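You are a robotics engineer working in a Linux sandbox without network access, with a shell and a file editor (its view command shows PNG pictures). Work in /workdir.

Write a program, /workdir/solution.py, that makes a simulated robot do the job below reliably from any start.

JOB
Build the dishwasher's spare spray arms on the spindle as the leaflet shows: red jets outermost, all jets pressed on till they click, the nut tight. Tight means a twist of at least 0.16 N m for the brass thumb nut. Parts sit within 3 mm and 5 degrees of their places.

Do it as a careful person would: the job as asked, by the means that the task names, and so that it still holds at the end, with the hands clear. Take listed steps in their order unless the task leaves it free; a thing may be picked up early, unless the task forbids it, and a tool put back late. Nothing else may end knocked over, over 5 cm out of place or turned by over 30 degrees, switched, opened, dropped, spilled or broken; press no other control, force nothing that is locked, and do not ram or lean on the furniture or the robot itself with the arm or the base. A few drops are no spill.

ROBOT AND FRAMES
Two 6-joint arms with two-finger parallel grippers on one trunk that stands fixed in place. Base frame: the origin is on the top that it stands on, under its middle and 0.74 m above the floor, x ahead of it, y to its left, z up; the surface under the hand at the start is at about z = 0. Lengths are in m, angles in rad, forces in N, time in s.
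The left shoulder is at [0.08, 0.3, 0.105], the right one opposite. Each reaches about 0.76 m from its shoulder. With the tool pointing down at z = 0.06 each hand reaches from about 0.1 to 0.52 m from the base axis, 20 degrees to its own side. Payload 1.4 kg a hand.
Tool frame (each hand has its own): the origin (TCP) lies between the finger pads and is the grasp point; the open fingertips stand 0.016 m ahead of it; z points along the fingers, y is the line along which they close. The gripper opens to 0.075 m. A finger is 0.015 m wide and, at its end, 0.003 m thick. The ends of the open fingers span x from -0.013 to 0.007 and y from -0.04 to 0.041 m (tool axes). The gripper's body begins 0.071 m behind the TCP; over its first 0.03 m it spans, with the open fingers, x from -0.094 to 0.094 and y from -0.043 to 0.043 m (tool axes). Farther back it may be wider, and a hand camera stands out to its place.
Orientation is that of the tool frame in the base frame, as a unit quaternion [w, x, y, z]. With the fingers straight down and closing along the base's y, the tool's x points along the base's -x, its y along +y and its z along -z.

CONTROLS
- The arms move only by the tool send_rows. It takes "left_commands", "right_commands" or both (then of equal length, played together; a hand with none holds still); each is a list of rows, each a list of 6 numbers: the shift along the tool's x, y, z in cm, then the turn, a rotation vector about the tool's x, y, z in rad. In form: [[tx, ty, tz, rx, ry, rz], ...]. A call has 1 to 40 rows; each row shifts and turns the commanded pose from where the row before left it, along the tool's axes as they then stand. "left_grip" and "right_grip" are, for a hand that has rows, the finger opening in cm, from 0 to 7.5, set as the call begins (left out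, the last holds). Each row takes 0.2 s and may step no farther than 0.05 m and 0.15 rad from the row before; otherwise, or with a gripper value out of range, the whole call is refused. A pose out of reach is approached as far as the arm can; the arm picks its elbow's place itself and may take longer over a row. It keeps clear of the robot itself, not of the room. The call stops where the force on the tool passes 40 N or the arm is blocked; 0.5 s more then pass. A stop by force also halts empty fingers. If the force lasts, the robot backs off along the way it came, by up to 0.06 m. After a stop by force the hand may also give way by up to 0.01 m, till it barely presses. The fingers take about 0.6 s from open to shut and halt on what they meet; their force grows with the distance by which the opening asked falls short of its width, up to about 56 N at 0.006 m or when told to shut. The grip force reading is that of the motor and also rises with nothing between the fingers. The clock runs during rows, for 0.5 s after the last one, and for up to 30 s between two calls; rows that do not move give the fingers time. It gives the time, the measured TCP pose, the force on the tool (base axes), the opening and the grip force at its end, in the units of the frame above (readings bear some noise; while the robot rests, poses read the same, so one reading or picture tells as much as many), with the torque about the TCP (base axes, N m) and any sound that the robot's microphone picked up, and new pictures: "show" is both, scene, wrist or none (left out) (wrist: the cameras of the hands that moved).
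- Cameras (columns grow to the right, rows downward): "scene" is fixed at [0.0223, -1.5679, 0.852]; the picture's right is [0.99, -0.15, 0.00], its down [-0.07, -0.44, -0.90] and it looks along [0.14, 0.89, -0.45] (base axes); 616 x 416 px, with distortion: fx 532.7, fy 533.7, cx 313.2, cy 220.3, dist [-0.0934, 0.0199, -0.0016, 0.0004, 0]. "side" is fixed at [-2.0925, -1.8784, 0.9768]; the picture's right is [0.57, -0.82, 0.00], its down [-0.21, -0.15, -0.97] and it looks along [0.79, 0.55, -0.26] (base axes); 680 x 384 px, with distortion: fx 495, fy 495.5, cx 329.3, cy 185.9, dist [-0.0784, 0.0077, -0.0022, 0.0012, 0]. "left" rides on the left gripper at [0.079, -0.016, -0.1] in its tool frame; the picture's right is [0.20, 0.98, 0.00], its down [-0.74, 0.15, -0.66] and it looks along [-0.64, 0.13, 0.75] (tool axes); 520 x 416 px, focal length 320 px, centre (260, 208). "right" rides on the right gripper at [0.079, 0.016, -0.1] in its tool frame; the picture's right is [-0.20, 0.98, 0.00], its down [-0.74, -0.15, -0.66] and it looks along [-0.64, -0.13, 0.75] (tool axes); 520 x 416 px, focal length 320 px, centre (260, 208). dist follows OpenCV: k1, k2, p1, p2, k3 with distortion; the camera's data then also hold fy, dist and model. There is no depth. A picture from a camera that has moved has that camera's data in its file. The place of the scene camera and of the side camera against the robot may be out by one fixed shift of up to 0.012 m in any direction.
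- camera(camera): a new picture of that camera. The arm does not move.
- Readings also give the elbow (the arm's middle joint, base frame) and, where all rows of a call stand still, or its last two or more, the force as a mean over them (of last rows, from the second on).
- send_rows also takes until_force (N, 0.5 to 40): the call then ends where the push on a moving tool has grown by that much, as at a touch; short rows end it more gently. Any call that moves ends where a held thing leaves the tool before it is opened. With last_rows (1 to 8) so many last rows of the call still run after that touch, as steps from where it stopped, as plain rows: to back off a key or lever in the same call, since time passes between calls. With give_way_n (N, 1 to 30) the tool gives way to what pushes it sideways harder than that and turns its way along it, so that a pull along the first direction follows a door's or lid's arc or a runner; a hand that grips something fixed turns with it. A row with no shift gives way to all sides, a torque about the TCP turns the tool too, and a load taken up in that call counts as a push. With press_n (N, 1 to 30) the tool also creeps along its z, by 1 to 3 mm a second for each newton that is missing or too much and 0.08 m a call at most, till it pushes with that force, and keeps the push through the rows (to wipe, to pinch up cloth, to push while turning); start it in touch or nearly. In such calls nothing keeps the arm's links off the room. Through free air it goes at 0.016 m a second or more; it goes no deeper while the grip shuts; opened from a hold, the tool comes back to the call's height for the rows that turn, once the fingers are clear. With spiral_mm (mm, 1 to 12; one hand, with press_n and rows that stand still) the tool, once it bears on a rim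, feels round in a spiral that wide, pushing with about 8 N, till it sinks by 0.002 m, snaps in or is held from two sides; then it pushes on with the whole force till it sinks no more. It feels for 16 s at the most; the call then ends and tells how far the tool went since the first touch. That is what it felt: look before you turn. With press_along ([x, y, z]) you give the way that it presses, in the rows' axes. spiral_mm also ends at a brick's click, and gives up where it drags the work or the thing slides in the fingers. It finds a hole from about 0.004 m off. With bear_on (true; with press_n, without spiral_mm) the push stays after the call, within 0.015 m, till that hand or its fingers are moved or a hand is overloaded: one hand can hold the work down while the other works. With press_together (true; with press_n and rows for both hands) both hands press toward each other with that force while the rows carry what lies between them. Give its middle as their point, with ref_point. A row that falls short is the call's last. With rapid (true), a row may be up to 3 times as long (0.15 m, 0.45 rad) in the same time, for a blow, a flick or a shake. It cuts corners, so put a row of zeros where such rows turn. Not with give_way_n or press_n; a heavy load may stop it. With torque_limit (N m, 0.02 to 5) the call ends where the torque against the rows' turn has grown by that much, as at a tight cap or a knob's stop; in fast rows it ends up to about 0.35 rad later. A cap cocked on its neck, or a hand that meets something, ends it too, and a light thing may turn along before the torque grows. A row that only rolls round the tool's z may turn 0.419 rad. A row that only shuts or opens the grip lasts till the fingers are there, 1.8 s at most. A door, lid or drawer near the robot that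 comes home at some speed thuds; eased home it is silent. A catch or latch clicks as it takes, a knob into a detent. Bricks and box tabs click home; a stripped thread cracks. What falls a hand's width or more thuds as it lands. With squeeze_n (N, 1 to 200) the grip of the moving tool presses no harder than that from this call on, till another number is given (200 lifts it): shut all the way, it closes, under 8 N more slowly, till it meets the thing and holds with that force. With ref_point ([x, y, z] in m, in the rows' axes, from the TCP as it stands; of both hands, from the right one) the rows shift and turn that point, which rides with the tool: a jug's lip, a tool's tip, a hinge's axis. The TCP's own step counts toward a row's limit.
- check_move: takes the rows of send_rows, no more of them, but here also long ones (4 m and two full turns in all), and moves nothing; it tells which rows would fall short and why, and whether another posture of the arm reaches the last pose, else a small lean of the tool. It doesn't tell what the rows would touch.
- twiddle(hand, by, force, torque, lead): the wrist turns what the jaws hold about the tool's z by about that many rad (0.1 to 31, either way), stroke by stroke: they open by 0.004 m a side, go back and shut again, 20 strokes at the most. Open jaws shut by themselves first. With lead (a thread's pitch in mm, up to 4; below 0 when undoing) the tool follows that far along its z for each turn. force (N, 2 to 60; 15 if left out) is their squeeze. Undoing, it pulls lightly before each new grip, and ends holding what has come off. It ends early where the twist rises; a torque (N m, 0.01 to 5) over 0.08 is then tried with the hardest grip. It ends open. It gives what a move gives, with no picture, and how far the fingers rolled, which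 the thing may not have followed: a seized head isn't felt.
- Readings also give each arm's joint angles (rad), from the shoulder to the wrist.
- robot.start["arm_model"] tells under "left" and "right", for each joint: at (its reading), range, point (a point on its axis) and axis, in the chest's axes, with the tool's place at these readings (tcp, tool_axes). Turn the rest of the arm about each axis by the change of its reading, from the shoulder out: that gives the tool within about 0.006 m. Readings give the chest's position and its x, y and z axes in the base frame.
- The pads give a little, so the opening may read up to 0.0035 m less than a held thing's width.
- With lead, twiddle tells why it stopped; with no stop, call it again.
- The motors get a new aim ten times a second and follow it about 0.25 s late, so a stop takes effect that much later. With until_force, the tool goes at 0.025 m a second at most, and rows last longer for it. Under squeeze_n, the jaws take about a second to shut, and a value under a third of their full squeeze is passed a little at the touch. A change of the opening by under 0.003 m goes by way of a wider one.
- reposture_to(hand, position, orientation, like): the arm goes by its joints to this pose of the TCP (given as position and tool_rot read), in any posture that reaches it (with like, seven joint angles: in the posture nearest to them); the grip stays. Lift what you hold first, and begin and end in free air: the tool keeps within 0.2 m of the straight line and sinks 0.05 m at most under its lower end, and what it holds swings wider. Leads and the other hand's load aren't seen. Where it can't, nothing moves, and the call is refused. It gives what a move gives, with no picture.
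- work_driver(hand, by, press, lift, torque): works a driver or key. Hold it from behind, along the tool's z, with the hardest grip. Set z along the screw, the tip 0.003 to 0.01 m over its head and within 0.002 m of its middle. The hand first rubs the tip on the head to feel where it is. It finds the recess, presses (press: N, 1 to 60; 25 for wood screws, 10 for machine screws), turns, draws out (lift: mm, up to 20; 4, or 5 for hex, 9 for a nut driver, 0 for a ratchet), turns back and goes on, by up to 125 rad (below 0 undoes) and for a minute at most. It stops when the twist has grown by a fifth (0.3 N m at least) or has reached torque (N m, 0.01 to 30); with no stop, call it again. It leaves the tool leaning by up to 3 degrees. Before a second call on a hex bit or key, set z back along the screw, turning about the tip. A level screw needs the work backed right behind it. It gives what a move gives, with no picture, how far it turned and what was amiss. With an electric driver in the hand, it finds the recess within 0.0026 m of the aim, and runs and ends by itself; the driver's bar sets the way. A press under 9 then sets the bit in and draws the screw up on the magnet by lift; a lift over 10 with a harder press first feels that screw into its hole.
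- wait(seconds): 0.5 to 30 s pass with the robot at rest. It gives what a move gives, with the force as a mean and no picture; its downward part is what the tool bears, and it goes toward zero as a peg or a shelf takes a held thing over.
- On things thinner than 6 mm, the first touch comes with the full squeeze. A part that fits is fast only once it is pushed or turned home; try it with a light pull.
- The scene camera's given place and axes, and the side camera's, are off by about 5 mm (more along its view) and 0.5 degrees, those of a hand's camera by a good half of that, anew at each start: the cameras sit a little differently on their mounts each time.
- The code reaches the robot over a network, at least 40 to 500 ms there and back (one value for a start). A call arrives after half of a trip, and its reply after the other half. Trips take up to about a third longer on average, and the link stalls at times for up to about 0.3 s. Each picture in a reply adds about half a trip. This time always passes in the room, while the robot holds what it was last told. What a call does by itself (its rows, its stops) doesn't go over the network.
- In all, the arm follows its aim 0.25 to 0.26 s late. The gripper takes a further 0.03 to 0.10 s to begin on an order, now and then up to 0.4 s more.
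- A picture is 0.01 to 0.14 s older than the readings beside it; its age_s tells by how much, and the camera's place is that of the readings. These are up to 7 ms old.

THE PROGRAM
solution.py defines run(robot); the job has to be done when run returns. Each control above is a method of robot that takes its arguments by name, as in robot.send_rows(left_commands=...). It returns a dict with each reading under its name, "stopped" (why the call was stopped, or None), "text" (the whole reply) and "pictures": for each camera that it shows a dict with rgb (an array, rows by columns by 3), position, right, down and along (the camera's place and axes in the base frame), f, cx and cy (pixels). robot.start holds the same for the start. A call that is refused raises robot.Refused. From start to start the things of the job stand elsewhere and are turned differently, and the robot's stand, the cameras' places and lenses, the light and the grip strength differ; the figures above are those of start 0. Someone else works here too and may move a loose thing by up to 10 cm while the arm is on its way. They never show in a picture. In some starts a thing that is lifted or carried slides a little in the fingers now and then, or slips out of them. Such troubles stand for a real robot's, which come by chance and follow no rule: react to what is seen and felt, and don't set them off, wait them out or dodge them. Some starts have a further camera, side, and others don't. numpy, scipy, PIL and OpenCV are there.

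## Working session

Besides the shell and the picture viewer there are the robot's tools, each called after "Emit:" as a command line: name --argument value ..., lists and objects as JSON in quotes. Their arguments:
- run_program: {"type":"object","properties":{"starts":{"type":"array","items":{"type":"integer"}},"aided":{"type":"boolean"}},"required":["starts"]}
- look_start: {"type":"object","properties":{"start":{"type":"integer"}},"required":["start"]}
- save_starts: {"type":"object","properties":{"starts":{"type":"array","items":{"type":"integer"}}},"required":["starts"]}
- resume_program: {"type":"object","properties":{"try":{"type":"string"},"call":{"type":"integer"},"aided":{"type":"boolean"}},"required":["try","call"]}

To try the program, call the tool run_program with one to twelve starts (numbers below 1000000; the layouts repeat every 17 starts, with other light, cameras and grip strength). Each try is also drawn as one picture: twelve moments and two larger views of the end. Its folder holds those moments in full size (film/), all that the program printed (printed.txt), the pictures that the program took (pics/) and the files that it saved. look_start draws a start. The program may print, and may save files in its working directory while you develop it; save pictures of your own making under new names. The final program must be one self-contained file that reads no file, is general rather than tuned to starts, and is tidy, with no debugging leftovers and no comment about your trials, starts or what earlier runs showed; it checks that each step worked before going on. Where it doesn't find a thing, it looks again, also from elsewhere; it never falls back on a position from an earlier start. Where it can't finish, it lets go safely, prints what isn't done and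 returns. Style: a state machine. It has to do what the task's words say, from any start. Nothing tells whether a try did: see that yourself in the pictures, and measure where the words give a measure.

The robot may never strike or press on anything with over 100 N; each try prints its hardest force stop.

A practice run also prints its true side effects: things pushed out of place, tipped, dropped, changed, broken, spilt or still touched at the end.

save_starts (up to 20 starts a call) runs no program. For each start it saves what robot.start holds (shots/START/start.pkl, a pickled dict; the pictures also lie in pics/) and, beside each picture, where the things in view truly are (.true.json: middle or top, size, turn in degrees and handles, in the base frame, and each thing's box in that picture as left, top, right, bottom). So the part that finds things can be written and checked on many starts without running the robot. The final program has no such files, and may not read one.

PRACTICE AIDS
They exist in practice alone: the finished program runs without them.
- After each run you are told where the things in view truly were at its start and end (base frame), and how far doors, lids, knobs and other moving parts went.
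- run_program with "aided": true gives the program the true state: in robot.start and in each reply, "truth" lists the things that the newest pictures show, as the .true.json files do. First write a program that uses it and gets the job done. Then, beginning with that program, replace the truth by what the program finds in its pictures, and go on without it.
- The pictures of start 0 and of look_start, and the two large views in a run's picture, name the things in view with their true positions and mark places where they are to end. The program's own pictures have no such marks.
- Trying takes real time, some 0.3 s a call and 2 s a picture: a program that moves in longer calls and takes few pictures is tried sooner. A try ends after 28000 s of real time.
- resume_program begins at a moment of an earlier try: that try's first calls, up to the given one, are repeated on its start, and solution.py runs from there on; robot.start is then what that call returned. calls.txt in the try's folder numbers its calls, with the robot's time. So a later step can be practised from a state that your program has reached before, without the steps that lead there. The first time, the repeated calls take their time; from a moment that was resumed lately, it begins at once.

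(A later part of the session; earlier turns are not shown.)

View /workdir/runs/025_start0/film.png

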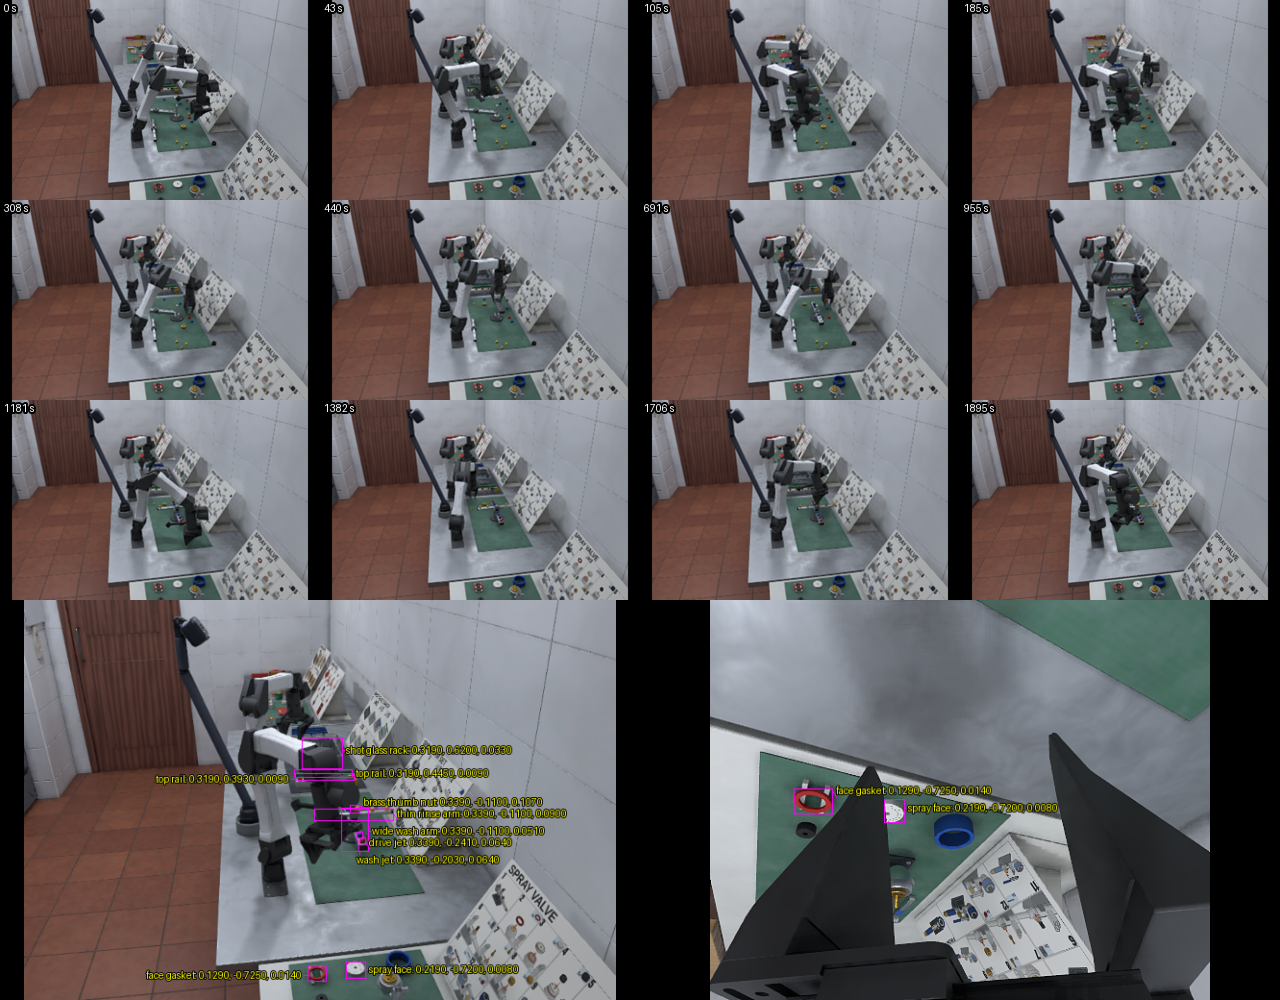

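```bash
cd /workdir && cut -c1-230 runs/025_start0/log.txt | head -230
```

```text
#0 t=0 cpu=1 SURVEY
#43 t=129 cpu=33 CHOOSE
   plan slide ring left cost 0.9 tilt 0.45 open 48 at [398.9 206.4  11.9] yaw 0 -> [ 339.9 -109.8   29. ] 
#43 t=129 cpu=33 FETCH
      look #45 spindle [] arms [] new [('slide ring', array([484.2, 237.5,  11. ]))]
!!! the slide ring isn't where it was
    true-believed [88.1 29.6 -1.4] tilt 6 yaw -125.0
#45 t=167 cpu=34 CHOOSE
   plan slide ring left cost 1.4 tilt 0.45 open 48 at [484.2 237.5  11. ] yaw 436 -> [ 339.9 -109.8   29. ] 
#45 t=167 cpu=35 FETCH
      look #47 spindle [] arms [] new []
!!! the slide ring isn't where it was
    true-believed [ 2.9 -1.5 -0.5] tilt 6 yaw -125.0
#47 t=174 cpu=35 CHOOSE
#47 t=174 cpu=35 SEARCH
      look #49 spindle [] arms [] new [('slide ring', array([486.2, 237.1,  11. ]))]
#49 t=180 cpu=37 CHOOSE
   plan slide ring left cost 1.4 tilt 0.45 open 48 at [486.2 237.1  11. ] yaw 436 -> [ 339.9 -109.8   29. ] 
#49 t=180 cpu=37 FETCH
      look #51 spindle [] arms [] new []
    true-believed [ 0.8 -1.1 -0.5] tilt 6 yaw -125.0
#51 t=188 cpu=37 GRASP
      settle #53 z 31 miss [ 0.1 -0.2 -0.9] sag [4. 6. 0. 1. 9. 8.]
      settle #55 z 22 miss [0.1 0.1 0.6] sag [ 4.  9. -1. -3.  7.  3.]
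      held #56 shift [-2.6 -0.   1.3] foot [ 0.8 -0.  22.5] w 32.0 true-believed [ 0.8 -1.1  0. ] tilt 3 yaw -118.0
#56 t=207 cpu=37 CARRY
      look #59 spindle [(array([0.3, 0.5]), 0.8)] arms [] new [('yellow rinse jet', array([ 330. , -423.7,   18. ])), ('yellow rinse jet', array([ 280.8, -397.3,   18. ]))]
      held #59 shift [-0.  -0.2  0. ] foot [ 0.8 -0.2 22.5] w 32.0 true-believed [-1.7  0.2  0.9] tilt 5 yaw 106.0
#59 t=221 cpu=38 THREAD
      settle #62 z 136 miss [0.6 0.4 1.9] sag [  3. -14.  -1.  -3.  -4.  -4.]
      settle #63 z 123 miss [ 0.7 -0.4  0.1] sag [  4. -18.   4.  -6.  -3.  -3.]
      settle #64 z 113 miss [-0.5 -0.7 -0.5] sag [  4. -15.  -2.   1.  -2.  -2.]
      settle #66 z 53 miss [ 0.1 -0.1  4. ] sag [ 4. -3. -6.  4. -2.  1.]
      settle #68 z 53 miss [-1.3 -0.4  4.6] sag [-1.  0. -6.  0. -5. -3.]
      settle #70 z 53 miss [ 0.6 -1.3  0.7] sag [  4. -12.   4.   2.   1.   2.]
#72 t=272 cpu=39 CHECK_STACK
      look #72 spindle [(array([-0.2,  0.2]), 0.96)] arms [] new []
#72 t=272 cpu=39 CHOOSE
   plan yellow rinse jet right cost 1.1 tilt 0.30 open 28 at [431.3 -78.6  18. ] yaw 75 -> [214.4 120.7   3. ] aside
#72 t=272 cpu=44 FETCH
      look #75 spindle [] arms [] new []
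    true-believed [-0.4 -0.3  0.6] tilt 0 yaw 98.0
#75 t=295 cpu=45 GRASP
      settle #76 z 37 miss [ 0.3 -2.   2.7] sag [ 2.  5. -1. -2. -2. -3.]
      settle #79 z 23 miss [-0.   0.1 -1.7] sag [ 4.  1.  4. -4. -5. -1.]
      held #80 shift [-0.2  0.   0. ] foot [ 1.7  0.  19. ] w 12.3 true-believed [-1.6 -0.3  1.1] tilt 0 yaw 96.0
#80 t=314 cpu=45 CARRY
      look #83 spindle [] arms [] new []
      held #83 shift [-0.2 -0.   0.1] foot [ 1.5  0.  19.1] w 12.3 true-believed [-2.6 -0.2  0.1] tilt 1 yaw 97.0
#83 t=324 cpu=45 PUT_DOWN
      settle #84 z 30 miss [-1.4  0.2  1.7] sag [ 2.  3.  3. -5.  4.  5.]
      settle #86 z 22 miss [-0.1  0.   0.3] sag [ 1.  6.  3. -6.  5.  5.]
      look #88 spindle [] arms [] new [('yellow rinse jet', array([216.7, 120.2,  18. ]))]
#88 t=342 cpu=46 CHOOSE
   plan brass thumb nut right cost 0.9 tilt 0.30 open 45 at [ 357.5 -237.9   17.9] yaw 15 -> [289.4  95.7   3. ] aside
#88 t=342 cpu=49 FETCH
      look #91 spindle [] arms [] new []
    true-believed [-1.6  0.2  0.6] tilt 0 yaw 13.0
#91 t=357 cpu=50 GRASP
      settle #92 z 37 miss [-0.6 -0.7 -1.8] sag [ 1. -3.  4. -7. -0.  3.]
      settle #93 z 25 miss [-0.4 -0.1 -0.2] sag [-1. -3.  3. -7. -4.  3.]
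      held #94 shift [ 0.5  0.1 -0.1] foot [ 2.5  0.1 22.5] w 30.9 true-believed [-2.   0.8  0.8] tilt 0 yaw 13.0
#94 t=368 cpu=50 CARRY
      look #97 spindle [] arms [] new []
      held #97 shift [ 0.   0.1 -0. ] foot [ 2.6  0.2 22.5] w 30.9 true-believed [-1.9  0.1  0.3] tilt 1 yaw 58.0
#97 t=381 cpu=51 PUT_DOWN
      settle #99 z 33 miss [-0.4 -1.3 -2.4] sag [-1.  5. -6. -4. -3.  6.]
      settle #100 z 25 miss [ 0.7 -0.   0.4] sag [ 0.  5. -6. -3. -1.  8.]
      look #102 spindle [] arms [] new [('brass thumb nut', array([291.2,  94.8,  18. ]))]
#102 t=399 cpu=52 CHOOSE
   plan wide wash arm right cost 0.5 tilt 0.15 open 58 at [215.6   1.1  29. ] yaw 160 -> [ 339.9 -109.5   38. ] 
#102 t=399 cpu=53 FETCH
      look #105 spindle [] arms [] new []
    true-believed [-0.7 -0.2  0. ] tilt 0 yaw 159.0
#105 t=409 cpu=54 GRASP
      settle #106 z 48 miss [ 1.3 -0.9  0.6] sag [ 2.  4. -3. -2. -3. -0.]
      settle #109 z 28 miss [-0.4 -0.3 -2. ] sag [  3.   2. -11.   5.  -5.  -4.]
      held #110 shift [-1.2  0.1  0.2] foot [ 1.2  0.1 23. ] w 43.4 true-believed [-1.5 -0.6  0.3] tilt 0 yaw 159.0
#110 t=428 cpu=54 CARRY
      look #113 spindle [(array([-0.1, -0.4]), 0.87)] arms [] new []
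      held #113 shift [ 0.1  0.1 -0. ] foot [ 1.3  0.2 23. ] w 43.4 true-believed [-1.6  0.7  0.1] tilt 2 yaw 91.0
#113 t=440 cpu=56 THREAD
      settle #116 z 138 miss [ 0.3 -0.5 -1.3] sag [  3. -20. -11.   3.   6.   6.]
      settle #117 z 125 miss [ 0.4 -0.7  0.9] sag [  5. -20.  -7.  -0.   5.   6.]
      settle #118 z 115 miss [ 0.1 -0.5  0.8] sag [  5. -20.  -5.  -3.   5.   7.]
      settle #120 z 64 miss [-0.4  0.6 -0.1] sag [  2.  -7. -12.  -0.   3.   4.]
#122 t=476 cpu=56 CHECK_STACK
      look #122 spindle [(array([ 0.3, -0.1]), 0.88)] arms [('wide', 90.0, [(90.0, 0)])] new []
#122 t=476 cpu=56 CHOOSE
   plan blue wash jet left cost 0.6 tilt 0.15 open 32 at [301.  184.2  18. ] yaw 330 -> [340.  -16.7  56. ] 
#122 t=476 cpu=58 FETCH
      look #125 spindle [] arms [('wide', 90.3, [(90.0, 0)])] new []
    true-believed [-0.1 -0.2  0.4] tilt 0 yaw 164.0
#125 t=493 cpu=58 GRASP
      settle #126 z 37 miss [-1.7 -0.5  0. ] sag [-1. -2.  0. -2.  1. -1.]
      settle #127 z 23 miss [ 0.8 -0.5  0.8] sag [-0. -1.  1. -1.  3. -2.]
      held #128 shift [-0.6 -0.1  0.1] foot [ 1.4 -0.1 20.7] w 16.4 true-believed [-1.9  0.3  0.2] tilt 0 yaw 164.0
#128 t=504 cpu=58 CARRY
      look #131 spindle [(array([-0.4, -0.1]), 0.77)] arms [('wide', 89.7, [(90.0, 0)])] new []
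      held #131 shift [-0.1  0.1  0. ] foot [ 1.4 -0.  20.7] w 16.4 true-believed [-1.7  1.2  0.4] tilt 1 yaw 104.0
#131 t=514 cpu=59 PRESS
      settle #134 z 88 miss [ 0.   0.6 -1.2] sag [  1. -16.  -0.  -1.  -1.  -1.]
      #137 HEARD snap STOP None
      look #140 spindle [(array([ 0.4, -0.5]), 0.84)] arms [('wide', 88.2, [(89.0, 0)])] new []
#140 t=541 cpu=60 CHOOSE
   plan blue wash jet left cost 0.7 tilt 0.30 open 32 at [406.7  92.4  17.9] yaw 315 -> [341.6 -54.8  56. ] 
#140 t=541 cpu=61 FETCH
      look #142 spindle [] arms [] new []
    true-believed [-0.8 -0.5  0.6] tilt 0 yaw -116.0
#142 t=549 cpu=62 GRASP
      settle #144 z 37 miss [-0.8 -1.4  1.5] sag [-5.  6. -6.  4.  6.  1.]
      settle #147 z 23 miss [ 0.   0.5 -0.9] sag [-4.  2. -2. -2.  5. -5.]
      held #148 shift [-0.  -0.2  0. ] foot [ 1.5 -0.2 19.9] w 16.5 true-believed [-1.6 -0.1  0.3] tilt 1 yaw -116.0
#148 t=572 cpu=62 CARRY
      look #151 spindle [] arms [('wide', 88.8, [(89.0, 0)])] new []
      held #151 shift [-0.1  0.   0. ] foot [ 1.4 -0.2 19.9] w 16.5 true-believed [-1.4  1.7  0.3] tilt 1 yaw -160.0
#151 t=581 cpu=63 PRESS
      settle #154 z 86 miss [ 0.8  0.1 -3. ] sag [  0. -16.  -1.  -0.  -4.  -0.]
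      #158 HEARD snap STOP None
      look #161 spindle [(array([-0.9, -1.5]), 0.81)] arms [('wide', 88.0, [(89.0, 0)])] new []
#161 t=610 cpu=63 CHOOSE
   plan blue wash jet right cost 0.8 tilt 0.30 open 32 at [ 426.7 -175.5   18. ] yaw 75 -> [ 337.9 -164.7   56. ] 
#161 t=610 cpu=64 FETCH
      look #164 spindle [] arms [('wide', 87.8, [(89.0, 0)])] new []
    true-believed [-0.9 -0.3  0.6] tilt 0 yaw 172.0
#164 t=630 cpu=65 GRASP
      settle #166 z 37 miss [ 0.5 -0.8 -0.1] sag [ 3.  1. -3. -4. -7. -7.]
      settle #168 z 23 miss [-0.3  0.5 -0.5] sag [  2.  10. -12.   0.  -8.  -4.]
      held #169 shift [-1.9  0.   0.6] foot [ 0.5  0.  20.6] w 16.6 true-believed [-2.3 -2.   1. ] tilt 0 yaw 173.0
#169 t=649 cpu=65 CARRY
      look #172 spindle [] arms [('wide', 89.1, [(89.0, 0)])] new []
      held #172 shift [ 0.   0.1 -0. ] foot [ 0.5  0.1 20.6] w 16.6 true-believed [-1.9 -1.   1.2] tilt 0 yaw -172.0
#172 t=657 cpu=66 PRESS
      settle #173 z 87 miss [ 0.  -0.7 -0.7] sag [ 1.  4. -7.  1. -6. -2.]
      #175 HEARD snap STOP None
      look #178 spindle [(array([ 0.2, -1. ]), 0.85)] arms [('wide', 89.9, [(90.0, 0)])] new [('yellow rinse jet', array([210., 123.,  18.]))]
#178 t=674 cpu=66 CHOOSE
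   plan blue wash jet right cost 0.9 tilt 0.30 open 32 at [439.8   8.2  18.1] yaw 75 -> [ 339.8 -202.8   56. ] 
#178 t=674 cpu=67 FETCH
      look #180 spindle [] arms [] new []
    true-believed [-0.9 -0.2  0.5] tilt 0 yaw -169.0
#180 t=682 cpu=67 GRASP
      settle #182 z 37 miss [-0.   0.8  1.2] sag [-2.  8. -8.  3.  2.  3.]
      settle #184 z 23 miss [ 0.2  0.2 -0.7] sag [-4. 10. -8.  3.  2.  5.]
      held #185 shift [-1.6  0.2  0.5] foot [ 0.5  0.2 20.3] w 16.6 true-believed [-2.  -1.4  0.9] tilt 0 yaw -170.0
#185 t=701 cpu=68 CARRY
      look #188 spindle [(array([ 0.4, -0.2]), 0.88)] arms [('wide', 90.5, [(90.0, 0)])] new []
      held #188 shift [-0.1  0.   0. ] foot [ 0.4  0.2 20.3] w 16.6 true-believed [-1.1 -1.3  0.7] tilt 1 yaw -156.0
#188 t=711 cpu=68 PRESS
      settle #191 z 87 miss [-0.1  0.3 -1.4] sag [-4. -7. -7.  5. -8. -5.]
      #194 HEARD snap STOP None
      look #197 spindle [(array([-0.8,  0.3]), 0.88)] arms [('wide', 91.8, [(92.0, 0)])] new []
#197 t=737 cpu=69 CHOOSE
   plan red drive jet right cost 0.8 tilt 0.15 open 32 at [ 422.5 -124.4   18. ] yaw 45 -> [ 344.  -240.8   56. ] 
#197 t=737 cpu=69 FETCH
      look #199 spindle [(array([0.1, 0.4]), 0.88)] arms [] new []
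    true-believed [-1.6 -0.8  0.4] tilt 0 yaw -151.0
#199 t=745 cpu=70 GRASP
      settle #201 z 37 miss [0.4 1.4 0.8] sag [-1.  3. -1. -0.  1.  3.]
      settle #202 z 23 miss [-0.1 -0.6  0.6] sag [ 0.  4. -1. -2.  2.  5.]
      held #203 shift [-0.5  0.2  0.1] foot [-0.1  0.2 20.6] w 16.4 true-believed [-2.2 -0.4  0.7] tilt 0 yaw -151.0
#203 t=760 cpu=70 CARRY
      look #206 spindle [] arms [('wide', 92.2, [(92.0, 0)])] new []
      held #206 shift [ 0.1  0.  -0. ] foot [-0.   0.2 20.6] w 16.4 true-believed [-1.5 -0.6  0.6] tilt 0 yaw -106.0
#206 t=769 cpu=71 PRESS
      settle #209 z 87 miss [ 0.  -0.5 -0.4] sag [-6. -7. -1.  2. -7. -9.]
      #212 HEARD snap STOP None
      look #215 spindle [(array([-0.5, -0.7]), 0.9)] arms [('wide', 92.4, [(92.0, 0)])] new []
#215 t=796 cpu=71 CHOOSE
   plan red drive jet left cost 0.9 tilt 0.00 open 32 at [473.  143.2  17.8] yaw 436 -> [334.4  21.2  56. ] 
#215 t=796 cpu=71 FETCH
      look #218 spindle [] arms [] new []
    true-believed [-1.  -0.2  0.6] tilt 0 yaw 143.0
#218 t=812 cpu=72 GRASP
      settle #220 z 36 miss [-0.4 -1.5  2.3] sag [-3. 10. -8.  5.  6. -2.]
      settle #221 z 22 miss [-0.  -1.  -0.2] sag [ -4.  11. -11.   8.   7.  -4.]
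      held #222 shift [-1.1 -0.1 -0. ] foot [-1.5 -0.1 18.8] w 16.4 true-believed [-1.1 -0.6  0.1] tilt 0 yaw 144.0
#222 t=827 cpu=72 CARRY
      look #225 spindle [] arms [] new []
      held #225 shift [-0.   0.1 -0. ] foot [-1.5 -0.  18.8] w 16.4 true-believed [-1.5  0.8  0.3] tilt 0 yaw -21.0
#225 t=841 cpu=73 PRESS
      settle #228 z 86 miss [ 0.5  1.5 -1. ] sag [  4.  -5. -14.   7.   2.  -4.]
      #232 HEARD snap STOP None
      look #235 spindle [(array([-0. , -1.5]), 0.81)] arms [('wide', 92.2, [(92.0, 0)])] new []
#235 t=870 cpu=74 CHOOSE
   turn wide wash arm -2.2
#235 t=870 cpu=74 TURN_ARM
      look #237 spindle [(array([ 1.1, -0.5]), 0.85)] arms [('wide', 92.1, [(92.0, 0)])] new []
      settle #239 z 63 miss [-0.4 -0.2  0.8] sag [ -4.   8. -11.   6.  -3.  -3.]
      settle #241 z 63 miss [-0.8  0.3  1.2] sag [ -5.  10. -11.   4.  -4.  -7.]
      look #243 spindle [(array([0.5, 0.4]), 0.88)] arms [('wide', 89.5, [(90.0, 0)])] new []
#243 t=897 cpu=75 CHOOSE
   plan spacer bush right cost 0.7 tilt 0.30 open 39 at [ 490.2 -435.5   16. ] yaw 345 -> [ 340.  -109.7   64. ] 
#243 t=897 cpu=76 FETCH
      look #246 spindle [] arms [] new []
    true-believed [-1.7 -0.7 -0. ] tilt 0 yaw 86.0
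#246 t=913 cpu=76 GRASP
      settle #248 z 38 miss [-0.3 -0.6 -0.1] sag [-1.  6. -2. -0. -0.  3.]
      settle #249 z 23 miss [0.6 0.6 0.8] sag [-2.  5.  3. -4.  0.  3.]
      held #250 shift [ 0.   0.4 -0. ] foot [ 3.5  0.4 24.1] w 24.4 true-believed [-2.  -1.7  0.1] tilt 0 yaw 86.0
#250 t=928 cpu=76 CARRY
      look #253 spindle [(array([-0.4, -0.1]), 0.72)] arms [('wide', 90.2, [(90.0, 0)])] new []
      held #253 shift [ 0.1 -0.  -0. ] foot [ 3.6  0.3 24.1] w 24.4 true-believed [-1.  -0.2  0.2] tilt 1 yaw 131.0
#253 t=938 cpu=77 THREAD
      settle #255 z 139 miss [-0.1  1.  -2.9] sag [ -4. -13.  -3.   0.  -1.  -2.]
      settle #256 z 126 miss [-0.3 -0.7  0.8] sag [ -3. -12.  -2.  -2.  -2.  -4.]
      settle #258 z 116 miss [-0.1 -0.2  0.6] sag [-4. -5. -3. -1.  1. -8.]
      settle #259 z 91 miss [-0.5  0.2  1.2] sag [-4. -2. -3. -2.  2. -9.]
#261 t=969 cpu=77 CHECK_STACK
      look #261 spindle [(array([-0.5, -0.2]), 0.82)] arms [('wide', 90.0, [(90.0, 0)])] new []
#261 t=969 cpu=78 CHOOSE
   plan thin rinse arm right cost 1.3 tilt 0.15 open 46 at [ 171.7 -226.7   22.7] yaw 87 -> [ 339.9 -109.7   80. ] 
#261 t=969 cpu=79 FETCH
      look #263 spindle [] arms [] new []
    true-believed [-1.3  0.2  0.4] tilt 0 yaw -94.0
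#263 t=977 cpu=79 GRASP
      settle #264 z 42 miss [ 0.3 -0.1 -1.2] sag [-9. -8. -2.  2. -6. -8.]
      settle #265 z 24 miss [ 0.6 -0.2  0.4] sag [ -9.  -8.  -1.   2.  -8. -13.]
      held #266 shift [ 0.6  0.5 -0.1] foot [ 1.1  0.5 21.3] w 31.3 true-believed [-1.7  1.   0.3] tilt 0 yaw -94.0
#266 t=989 cpu=79 CARRY
      look #269 spindle [] arms [('wide', 90.4, [(90.0, 0)])] new []
      held #269 shift [ 1.8  0.3 -0.3] foot [ 2.9  0.8 21.1] w 31.3 true-believed [ 2.6 -1.1 -0.9] tilt 1 yaw -180.0
#269 t=999 cpu=80 THREAD
      settle #272 z 136 miss [-0.3  1.  -1. ] sag [ -8. -20.  -7.   3.  -1.  -3.]
      settle #273 z 123 miss [-0.6 -1.2  1. ] sag [ -6. -18.  -6.  -0.   0.  -0.]
      settle #275 z 113 miss [-2.3 -0.3  2.4] sag [ -6.  -9.  -5. -14.  10.  -4.]
      settle #277 z 104 miss [-2.3  0.2  0.1] sag [ -9.  -2. -12. -17.  16.  -8.]
#279 t=1037 cpu=80 CHECK_STACK
      look #279 spindle [(array([-1.4,  0.1]), 0.74)] arms [('wide', 89.9, [(90.0, 0)]), ('thin', 0.3, [(-180.0, 0)])] new []
#279 t=1037 cpu=80 CHOOSE
```

```bash
cd /workdir && cut -c1-230 runs/025_start0/log.txt | tail -n +231
```

```text
   plan yellow rinse jet right cost 0.8 tilt 0.30 open 28 at [ 284.  -389.2   18.1] yaw 330 -> [ 400.8 -109.4   92. ] 
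#279 t=1037 cpu=81 FETCH
      look #281 spindle [] arms [] new []
    true-believed [-2.2 -0.8  0.3] tilt 0 yaw -10.0
#281 t=1045 cpu=82 GRASP
      settle #283 z 38 miss [ 1.3 -0.6 -0.3] sag [-11.   2.  -7.   2. -11. -13.]
      settle #285 z 24 miss [0.5 0.2 0.4] sag [-11.   4. -10.   2. -12. -12.]
      held #286 shift [-1.7  0.1  0.5] foot [ 1.   0.1 21.5] w 12.3 true-believed [-4.1  0.1  0.7] tilt 0 yaw -11.0
#286 t=1064 cpu=82 CARRY
      look #289 spindle [(array([-1.2,  0.9]), 0.66)] arms [('thin', 1.6, [(-180.0, 0)])] new []
      held #289 shift [-0.3 -0.1  0.1] foot [ 0.7  0.  21.6] w 12.3 true-believed [-2.9 -0.8  1.1] tilt 1 yaw 20.0
#289 t=1074 cpu=83 PRESS
      settle #292 z 124 miss [-0.   0.3 -0.5] sag [ -6.  -9. -12.   4.  -1.   0.]
      #296 HEARD snap STOP None
      look #299 spindle [] arms [('thin', 2.6, [(-178.0, 0)])] new []
#299 t=1103 cpu=83 CHOOSE
   plan yellow rinse jet right cost 0.8 tilt 0.30 open 28 at [ 300.4 -451.5   18.6] yaw 315 -> [ 227.9 -114.8   92. ] 
#299 t=1103 cpu=84 FETCH
      look #301 spindle [] arms [] new []
    true-believed [-1.6 -0.6 -0.1] tilt 0 yaw 18.0
#301 t=1111 cpu=85 GRASP
      settle #302 z 38 miss [-0.4  0.6  1.1] sag [ -6.  -2.  -6.  -1.  -7. -10.]
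      settle #303 z 24 miss [ 0.3 -0.2  1.3] sag [ -7.   3.  -7.  -0.  -9. -13.]
      held #304 shift [-2.6 -0.   0.8] foot [ 0.4 -0.  22.7] w 12.4 true-believed [-2.8  1.4  1. ] tilt 1 yaw 20.0
#304 t=1123 cpu=85 CARRY
      look #307 spindle [] arms [('wide', 90.5, [(90.0, 0)]), ('thin', 1.9, [(-178.0, 0)])] new []
      held #307 shift [ 0.2  0.1 -0.1] foot [ 0.6  0.1 22.6] w 12.4 true-believed [-2.7 -1.   1.1] tilt 1 yaw 81.0
#307 t=1132 cpu=86 PRESS
      settle #310 z 125 miss [-0.3  0.1 -0.8] sag [-12.  -8.  -3.   3.  -1.  -5.]
      #314 HEARD snap STOP None
      look #317 spindle [(array([-3.5, -0.8]), 0.82)] arms [('wide', 90.1, [(90.0, 0)]), ('thin', 1.6, [(-178.0, 0)])] new []
#317 t=1161 cpu=86 CHOOSE
   plan yellow rinse jet right cost 0.8 tilt 0.15 open 28 at [ 333.3 -416.9   18.2] yaw 345 -> [ 278.8 -111.3   92. ] 
#317 t=1161 cpu=87 FETCH
      look #319 spindle [] arms [] new []
    true-believed [-2.4 -0.2  0.3] tilt 0 yaw 180.0
#319 t=1170 cpu=88 GRASP
      settle #320 z 37 miss [-1.9 -0.1  1.2] sag [-6.  3. -7.  2. -5. -7.]
      settle #321 z 23 miss [-0.8  0.4  0.9] sag [ -7.   8. -10.   2.  -7.  -8.]
      held #322 shift [-0.5  0.3  0.1] foot [-0.3  0.3 21. ] w 12.2 true-believed [-3.   0.1  0.5] tilt 0 yaw 180.0
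#322 t=1181 cpu=88 CARRY
      look #325 spindle [] arms [('wide', 90.1, [(90.0, 0)]), ('thin', 1.7, [(-178.0, 0)])] new []
      held #325 shift [-0.1 -0.   0. ] foot [-0.3  0.3 21. ] w 12.2 true-believed [-2.3 -0.2  0.1] tilt 1 yaw -165.0
#325 t=1191 cpu=89 PRESS
      settle #328 z 124 miss [ 0.3  0.9 -0.7] sag [-10.  -6. -10.   5.   1.  -6.]
      #331 HEARD snap STOP None
      look #334 spindle [(array([-2. ,  0.3]), 0.71)] arms [('wide', 90.1, [(90.0, 0)]), ('thin', 1.3, [(-179.0, 0)])] new []
#334 t=1218 cpu=89 CHOOSE
   plan yellow rinse jet right cost 0.8 tilt 0.30 open 28 at [215.2 120.1  18.3] yaw 75 -> [ 451.7 -107.1   92. ] 
#334 t=1218 cpu=90 FETCH
      look #336 spindle [] arms [] new []
    true-believed [-1.  -0.5  0.3] tilt 0 yaw 96.0
#336 t=1226 cpu=90 GRASP
      settle #338 z 38 miss [ 0.3 -0.6 -0.6] sag [ -5.   2.   0.   0.  -7. -10.]
      settle #341 z 24 miss [ 1.2 -0.8 -2.6] sag [-5. -1. -2.  3. -8. -5.]
      held #342 shift [-3.  -0.   0.9] foot [-2.1 -0.  19.4] w 12.5 true-believed [-1.7 -2.9  1.7] tilt 1 yaw 85.0
#342 t=1249 cpu=90 CARRY
      look #345 spindle [] arms [('thin', 2.0, [(-179.0, 0)])] new []
      held #345 shift [-0.1 -0.1  0. ] foot [-2.2 -0.1 19.4] w 12.5 true-believed [-3.3 -0.9  1.7] tilt 1 yaw 10.0
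#345 t=1260 cpu=91 PRESS
      settle #348 z 121 miss [ 0.2  0.8 -0.6] sag [ -6. -11. -17.   9.   3.   2.]
!!! the yellow rinse jet didn't click
#356 t=1292 cpu=91 CARRY
      look #359 spindle [] arms [('thin', 3.1, [(-178.0, 0)])] new []
      held #359 shift [-0. -0.  0.] foot [-2.2 -0.2 19.4] w 12.5 true-believed [-3.5 -1.4  1.9] tilt 1 yaw 10.0
#359 t=1299 cpu=92 PRESS
      settle #361 z 121 miss [-0.2  0.8 -1.3] sag [ -9. -10.  -7.   6.  -7.   1.]
!!! the yellow rinse jet didn't click
#369 t=1328 cpu=92 FIND_SPOT
#369 t=1328 cpu=92 CARRY
      look #372 spindle [] arms [] new []
      held #372 shift [ 0.   0.1 -0. ] foot [-2.2 -0.1 19.4] w 12.5 true-believed [-1.3 -3.   1.1] tilt 0 yaw 85.0
#372 t=1336 cpu=93 PUT_DOWN
      settle #373 z 29 miss [-0.5  0.4  1.7] sag [-6. -5.  1. -3. -6. -5.]
      settle #374 z 21 miss [-0.5  1.5  0.7] sag [ -8.  -6.   4.  -4.  -9. -11.]
      look #376 spindle [] arms [] new [('yellow rinse jet', array([190.5,  45.2,  18. ]))]
#376 t=1351 cpu=93 CHOOSE
   plan yellow rinse jet right cost 0.8 tilt 0.30 open 28 at [ 330.3 -423.1   18. ] yaw 330 -> [ 451.5 -103.5   92. ] 
#376 t=1351 cpu=93 FETCH
      look #379 spindle [] arms [] new []
!!! the yellow rinse jet isn't where it was
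    true-believed [-53.3 310.1  90.5] tilt 0 yaw -164.0
#379 t=1365 cpu=95 CHOOSE
   plan yellow rinse jet right cost 0.8 tilt 0.30 open 28 at [ 280.9 -396.7   18. ] yaw 330 -> [ 451.5 -103.5   92. ] 
#379 t=1365 cpu=95 FETCH
      look #381 spindle [] arms [] new []
!!! the yellow rinse jet isn't where it was
    true-believed [ -3.9 283.7  90.5] tilt 0 yaw -164.0
#381 t=1371 cpu=95 CHOOSE
   plan yellow rinse jet right cost 0.9 tilt 0.30 open 28 at [208.6 125.3  18. ] yaw 75 -> [ 451.5 -103.5   92. ] 
#381 t=1371 cpu=96 FETCH
      look #383 spindle [] arms [] new []
!!! the yellow rinse jet isn't where it was
    true-believed [  18.5 -240.4   90.5] tilt 0 yaw 81.0
#383 t=1382 cpu=97 CHOOSE
   plan yellow rinse jet right cost 0.8 tilt 0.30 open 28 at [190.5  45.2  18. ] yaw 60 -> [ 451.5 -103.6   92. ] 
#383 t=1382 cpu=97 FETCH
      look #385 spindle [] arms [('wide', 89.5, [(90.0, 0)])] new []
    true-believed [-0.5 -1.   0.5] tilt 0 yaw 85.0
#385 t=1389 cpu=98 GRASP
      settle #387 z 37 miss [-1.2  0.1 -2.2] sag [-8. -9.  8. -6.  0.  0.]
      settle #389 z 23 miss [ 0.2 -0.2 -1.1] sag [-9. -5.  7. -5. -0. -3.]
      held #390 shift [-0.6 -0.3  0.2] foot [ 1.1 -0.3 19.9] w 12.1 true-believed [-1.3 -2.3  0.8] tilt 2 yaw 79.0
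#390 t=1408 cpu=98 CARRY
      look #393 spindle [] arms [('thin', 3.5, [(-178.0, 0)])] new []
      held #393 shift [-0.1 -0.   0. ] foot [ 1.  -0.4 19.9] w 12.1 true-believed [-2.3 -1.1  1.7] tilt 1 yaw 20.0
#393 t=1417 cpu=98 PRESS
      settle #395 z 122 miss [-0.6  0.3 -1.9] sag [ -9. -15.  -2.  -3.  -2.   1.]
!!! the yellow rinse jet didn't click
#403 t=1446 cpu=99 CARRY
      look #406 spindle [] arms [('thin', 4.2, [(-177.0, 0)])] new []
      held #406 shift [-0.   0.1  0. ] foot [ 1.  -0.3 19.9] w 12.0 true-believed [-2.8 -0.5  1.6] tilt 0 yaw 19.0
#406 t=1453 cpu=99 PRESS
      settle #409 z 122 miss [0.6 1.5 0.6] sag [-11. -12.  -8.   2.  -3.   2.]
!!! the yellow rinse jet didn't click
#417 t=1485 cpu=100 FIND_SPOT
#417 t=1485 cpu=100 CARRY
      look #420 spindle [] arms [] new []
      held #420 shift [ 0.   0.1 -0. ] foot [ 1.1 -0.2 19.9] w 12.0 true-believed [-1.4 -2.5  1. ] tilt 0 yaw 93.0
#420 t=1494 cpu=100 PUT_DOWN
      settle #422 z 30 miss [-0.3  0.8  0.9] sag [-11.  -1.   1.  -2. -10. -12.]
      settle #423 z 22 miss [-0.5  0.4 -0.3] sag [-13.  -2.   2.  -2. -11. -13.]
      look #425 spindle [] arms [] new [('yellow rinse jet', array([190. ,  44.7,  18. ]))]
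#425 t=1512 cpu=101 CHOOSE
   plan yellow rinse jet right cost 0.8 tilt 0.30 open 28 at [190.   44.7  18. ] yaw 60 -> [ 451.3 -101.4   92. ] 
#425 t=1512 cpu=101 FETCH
      look #428 spindle [] arms [('wide', 89.6, [(90.0, 0)])] new []
    true-believed [ 0.3 -0.8  0.5] tilt 0 yaw 94.0
#428 t=1520 cpu=102 GRASP
      settle #429 z 37 miss [-1.1 -0.6 -1.5] sag [-7. -4.  1. -2. -2. -2.]
      settle #431 z 23 miss [-0.5  0.6 -1.4] sag [-10.  -8.   5.  -4.  -1.   1.]
      held #432 shift [-1.  -0.1  0.3] foot [ 0.7 -0.1 19.5] w 12.6 true-believed [-1.5 -2.8  0.8] tilt 0 yaw 95.0
#432 t=1535 cpu=102 CARRY
      look #435 spindle [] arms [('thin', 5.6, [(-176.0, 0)])] new []
      held #435 shift [ 0.1 -0.1 -0. ] foot [ 0.8 -0.2 19.5] w 12.6 true-believed [-3.2 -1.8  1.8] tilt 0 yaw 35.0
#435 t=1544 cpu=103 PRESS
      settle #438 z 122 miss [0.7 1.2 1.4] sag [-11. -10.  -8.   5.  -0.   1.]
      #444 HEARD snap STOP None
      look #447 spindle [] arms [('thin', 5.7, [(-175.0, 0)])] new []
#447 t=1578 cpu=103 CHOOSE
   turn thin rinse arm -5.7
#447 t=1578 cpu=104 TURN_ARM
      look #449 spindle [(array([-3.7,  0.7]), 0.76)] arms [('wide', 90.8, [(90.0, 0)]), ('thin', 5.0, [(-175.0, 0)])] new []
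      settle #450 z 101 miss [-1.  -0.1  0.2] sag [-10.  -2.  -5.   2.  -6.  -2.]
      settle #453 z 101 miss [-0.3  0.6 -0.4] sag [-12.  -4.  -6.   2.  -2.  -3.]
      look #455 spindle [(array([-2.1,  0.1]), 0.64)] arms [('wide', 90.5, [(90.0, 0)]), ('thin', 0.5, [(-180.0, 0)])] new []
#455 t=1607 cpu=105 CHOOSE
   plan brass thumb nut right cost 0.6 tilt 0.30 open 45 at [290.   95.7  18.1] yaw 30 -> [ 339.6 -109.7  100. ] 
#455 t=1607 cpu=106 FETCH
      look #457 spindle [] arms [('wide', 90.4, [(90.0, 0)])] new []
    true-believed [ 0.  -0.7  0.4] tilt 0 yaw 57.0
#457 t=1615 cpu=107 GRASP
      settle #459 z 37 miss [ 0.4  0.2 -0.1] sag [-12.   3.   6.  -7.  -2.  -8.]
      settle #460 z 25 miss [ 0.1 -0.4  0.7] sag [-11.   5.   3.  -5.  -1.  -7.]
      held #461 shift [ 0.  0. -0.] foot [ 3.1  0.  23.3] w 30.6 true-believed [-0.9 -1.5  0.8] tilt 0 yaw 57.0
#461 t=1630 cpu=107 CARRY
      look #464 spindle [(array([-0.5, -1.1]), 0.77)] arms [('thin', 0.1, [(-180.0, 0)])] new []
      held #464 shift [-0.  0.  0.] foot [ 3.   0.  23.3] w 30.6 true-believed [-1.8 -1.8  0.6] tilt 2 yaw 102.0
#464 t=1640 cpu=108 START_NUT
      settle #467 z 138 miss [-0.  -0.3  0.1] sag [-12.  -5.  -9.   3. -12.  -9.]
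#470 t=1661 cpu=108 SCREW
      regrip #471 z 106.2 [-0.3  1.5  3.1] twist before [0.01, -0.08, -0.07]
      regrip #473 z 105.9 [0.4 0.8 2. ] twist before [-0.22, 0.09, 0.12]
      regrip #475 z 105.6 [-0.   1.4  1.1] twist before [-0.17, 0.1, 0.12]
      regrip #477 z 105.3 [-0.3  0.1  0.4] twist before [-0.18, 0.11, 0.08]
      regrip #479 z 104.9 [1.2 0.4 1. ] twist before [-0.14, 0.08, 0.11]
      regrip #481 z 104.6 [-0.8  0.   0.1] twist before [-0.14, 0.11, 0.13]
      regrip #483 z 104.3 [-0.6 -0.7 -0.1] twist before [-0.11, 0.08, 0.12]
      regrip #485 z 104.0 [0.7 0.7 0.8] twist before [-0.2, 0.04, 0.1]
      regrip #487 z 103.7 [-0.3  0.2 -0.6] twist before [-0.19, 0.04, 0.12]
      regrip #489 z 103.4 [ 0.  -1.  -0.1] twist before [-0.12, 0.06, 0.1]
      regrip #491 z 103.1 [ 0.1 -0.4 -0.4] twist before [-0.01, 0.06, 0.12]
      regrip #493 z 102.8 [ 0.4 -0.   1.3] twist before [-0.01, 0.02, 0.12]
      regrip #495 z 102.4 [-0.1 -0.4  0.6] twist before [-0.03, 0.0, 0.13]
      regrip #497 z 102.1 [-0.1  0.3 -0.8] twist before [0.04, -0.01, 0.07]
      regrip #499 z 101.8 [-0.6  0.1  0.6] twist before [-0.16, 0.13, 0.09]
      regrip #501 z 101.5 [-0.2 -0.1  0.3] twist before [-0.09, 0.0, 0.15]
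      regrip #503 z 101.2 [-0.1 -0.7  0.2] twist before [-0.18, 0.05, 0.12]
      regrip #505 z 100.9 [ 0.  -0.  -0.2] twist before [-0.09, 0.01, 0.17]
      regrip #507 z 100.6 [ 0.  -0.1 -0.1] twist before [-0.07, -0.02, 0.11]
      regrip #509 z 100.3 [ 0.6 -0.3 -0.2] twist before [-0.21, 0.13, 0.09]
      regrip #511 z 100.0 [-0.4 -0.8  0.3] twist before [-0.02, 0.06, 0.13]
      regrip #513 z 100.0 [ 0.8  0.3 -0.3] twist before [-0.14, 0.17, 0.15]
      regrip #515 z 100.0 [-0.  -1.1  1. ] twist before [0.07, -0.09, 0.13]
      regrip #517 z 100.0 [-0.1 -0.5  0.2] twist before [-0.03, 0.13, 0.22]
      regrip #519 z 100.0 [-0.6 -1.  -0.1] twist before [0.03, 0.03, 0.5]
#523 t=1888 cpu=109 CHECK_STACK
      look #523 spindle [(array([ 0.7, -0.5]), 0.67)] arms [('wide', 90.3, [(90.0, 0)]), ('thin', 0.5, [(-180.0, 0)])] new []
#523 t=1888 cpu=109 CHOOSE
#523 t=1888 cpu=109 INSPECT
!!! done
```

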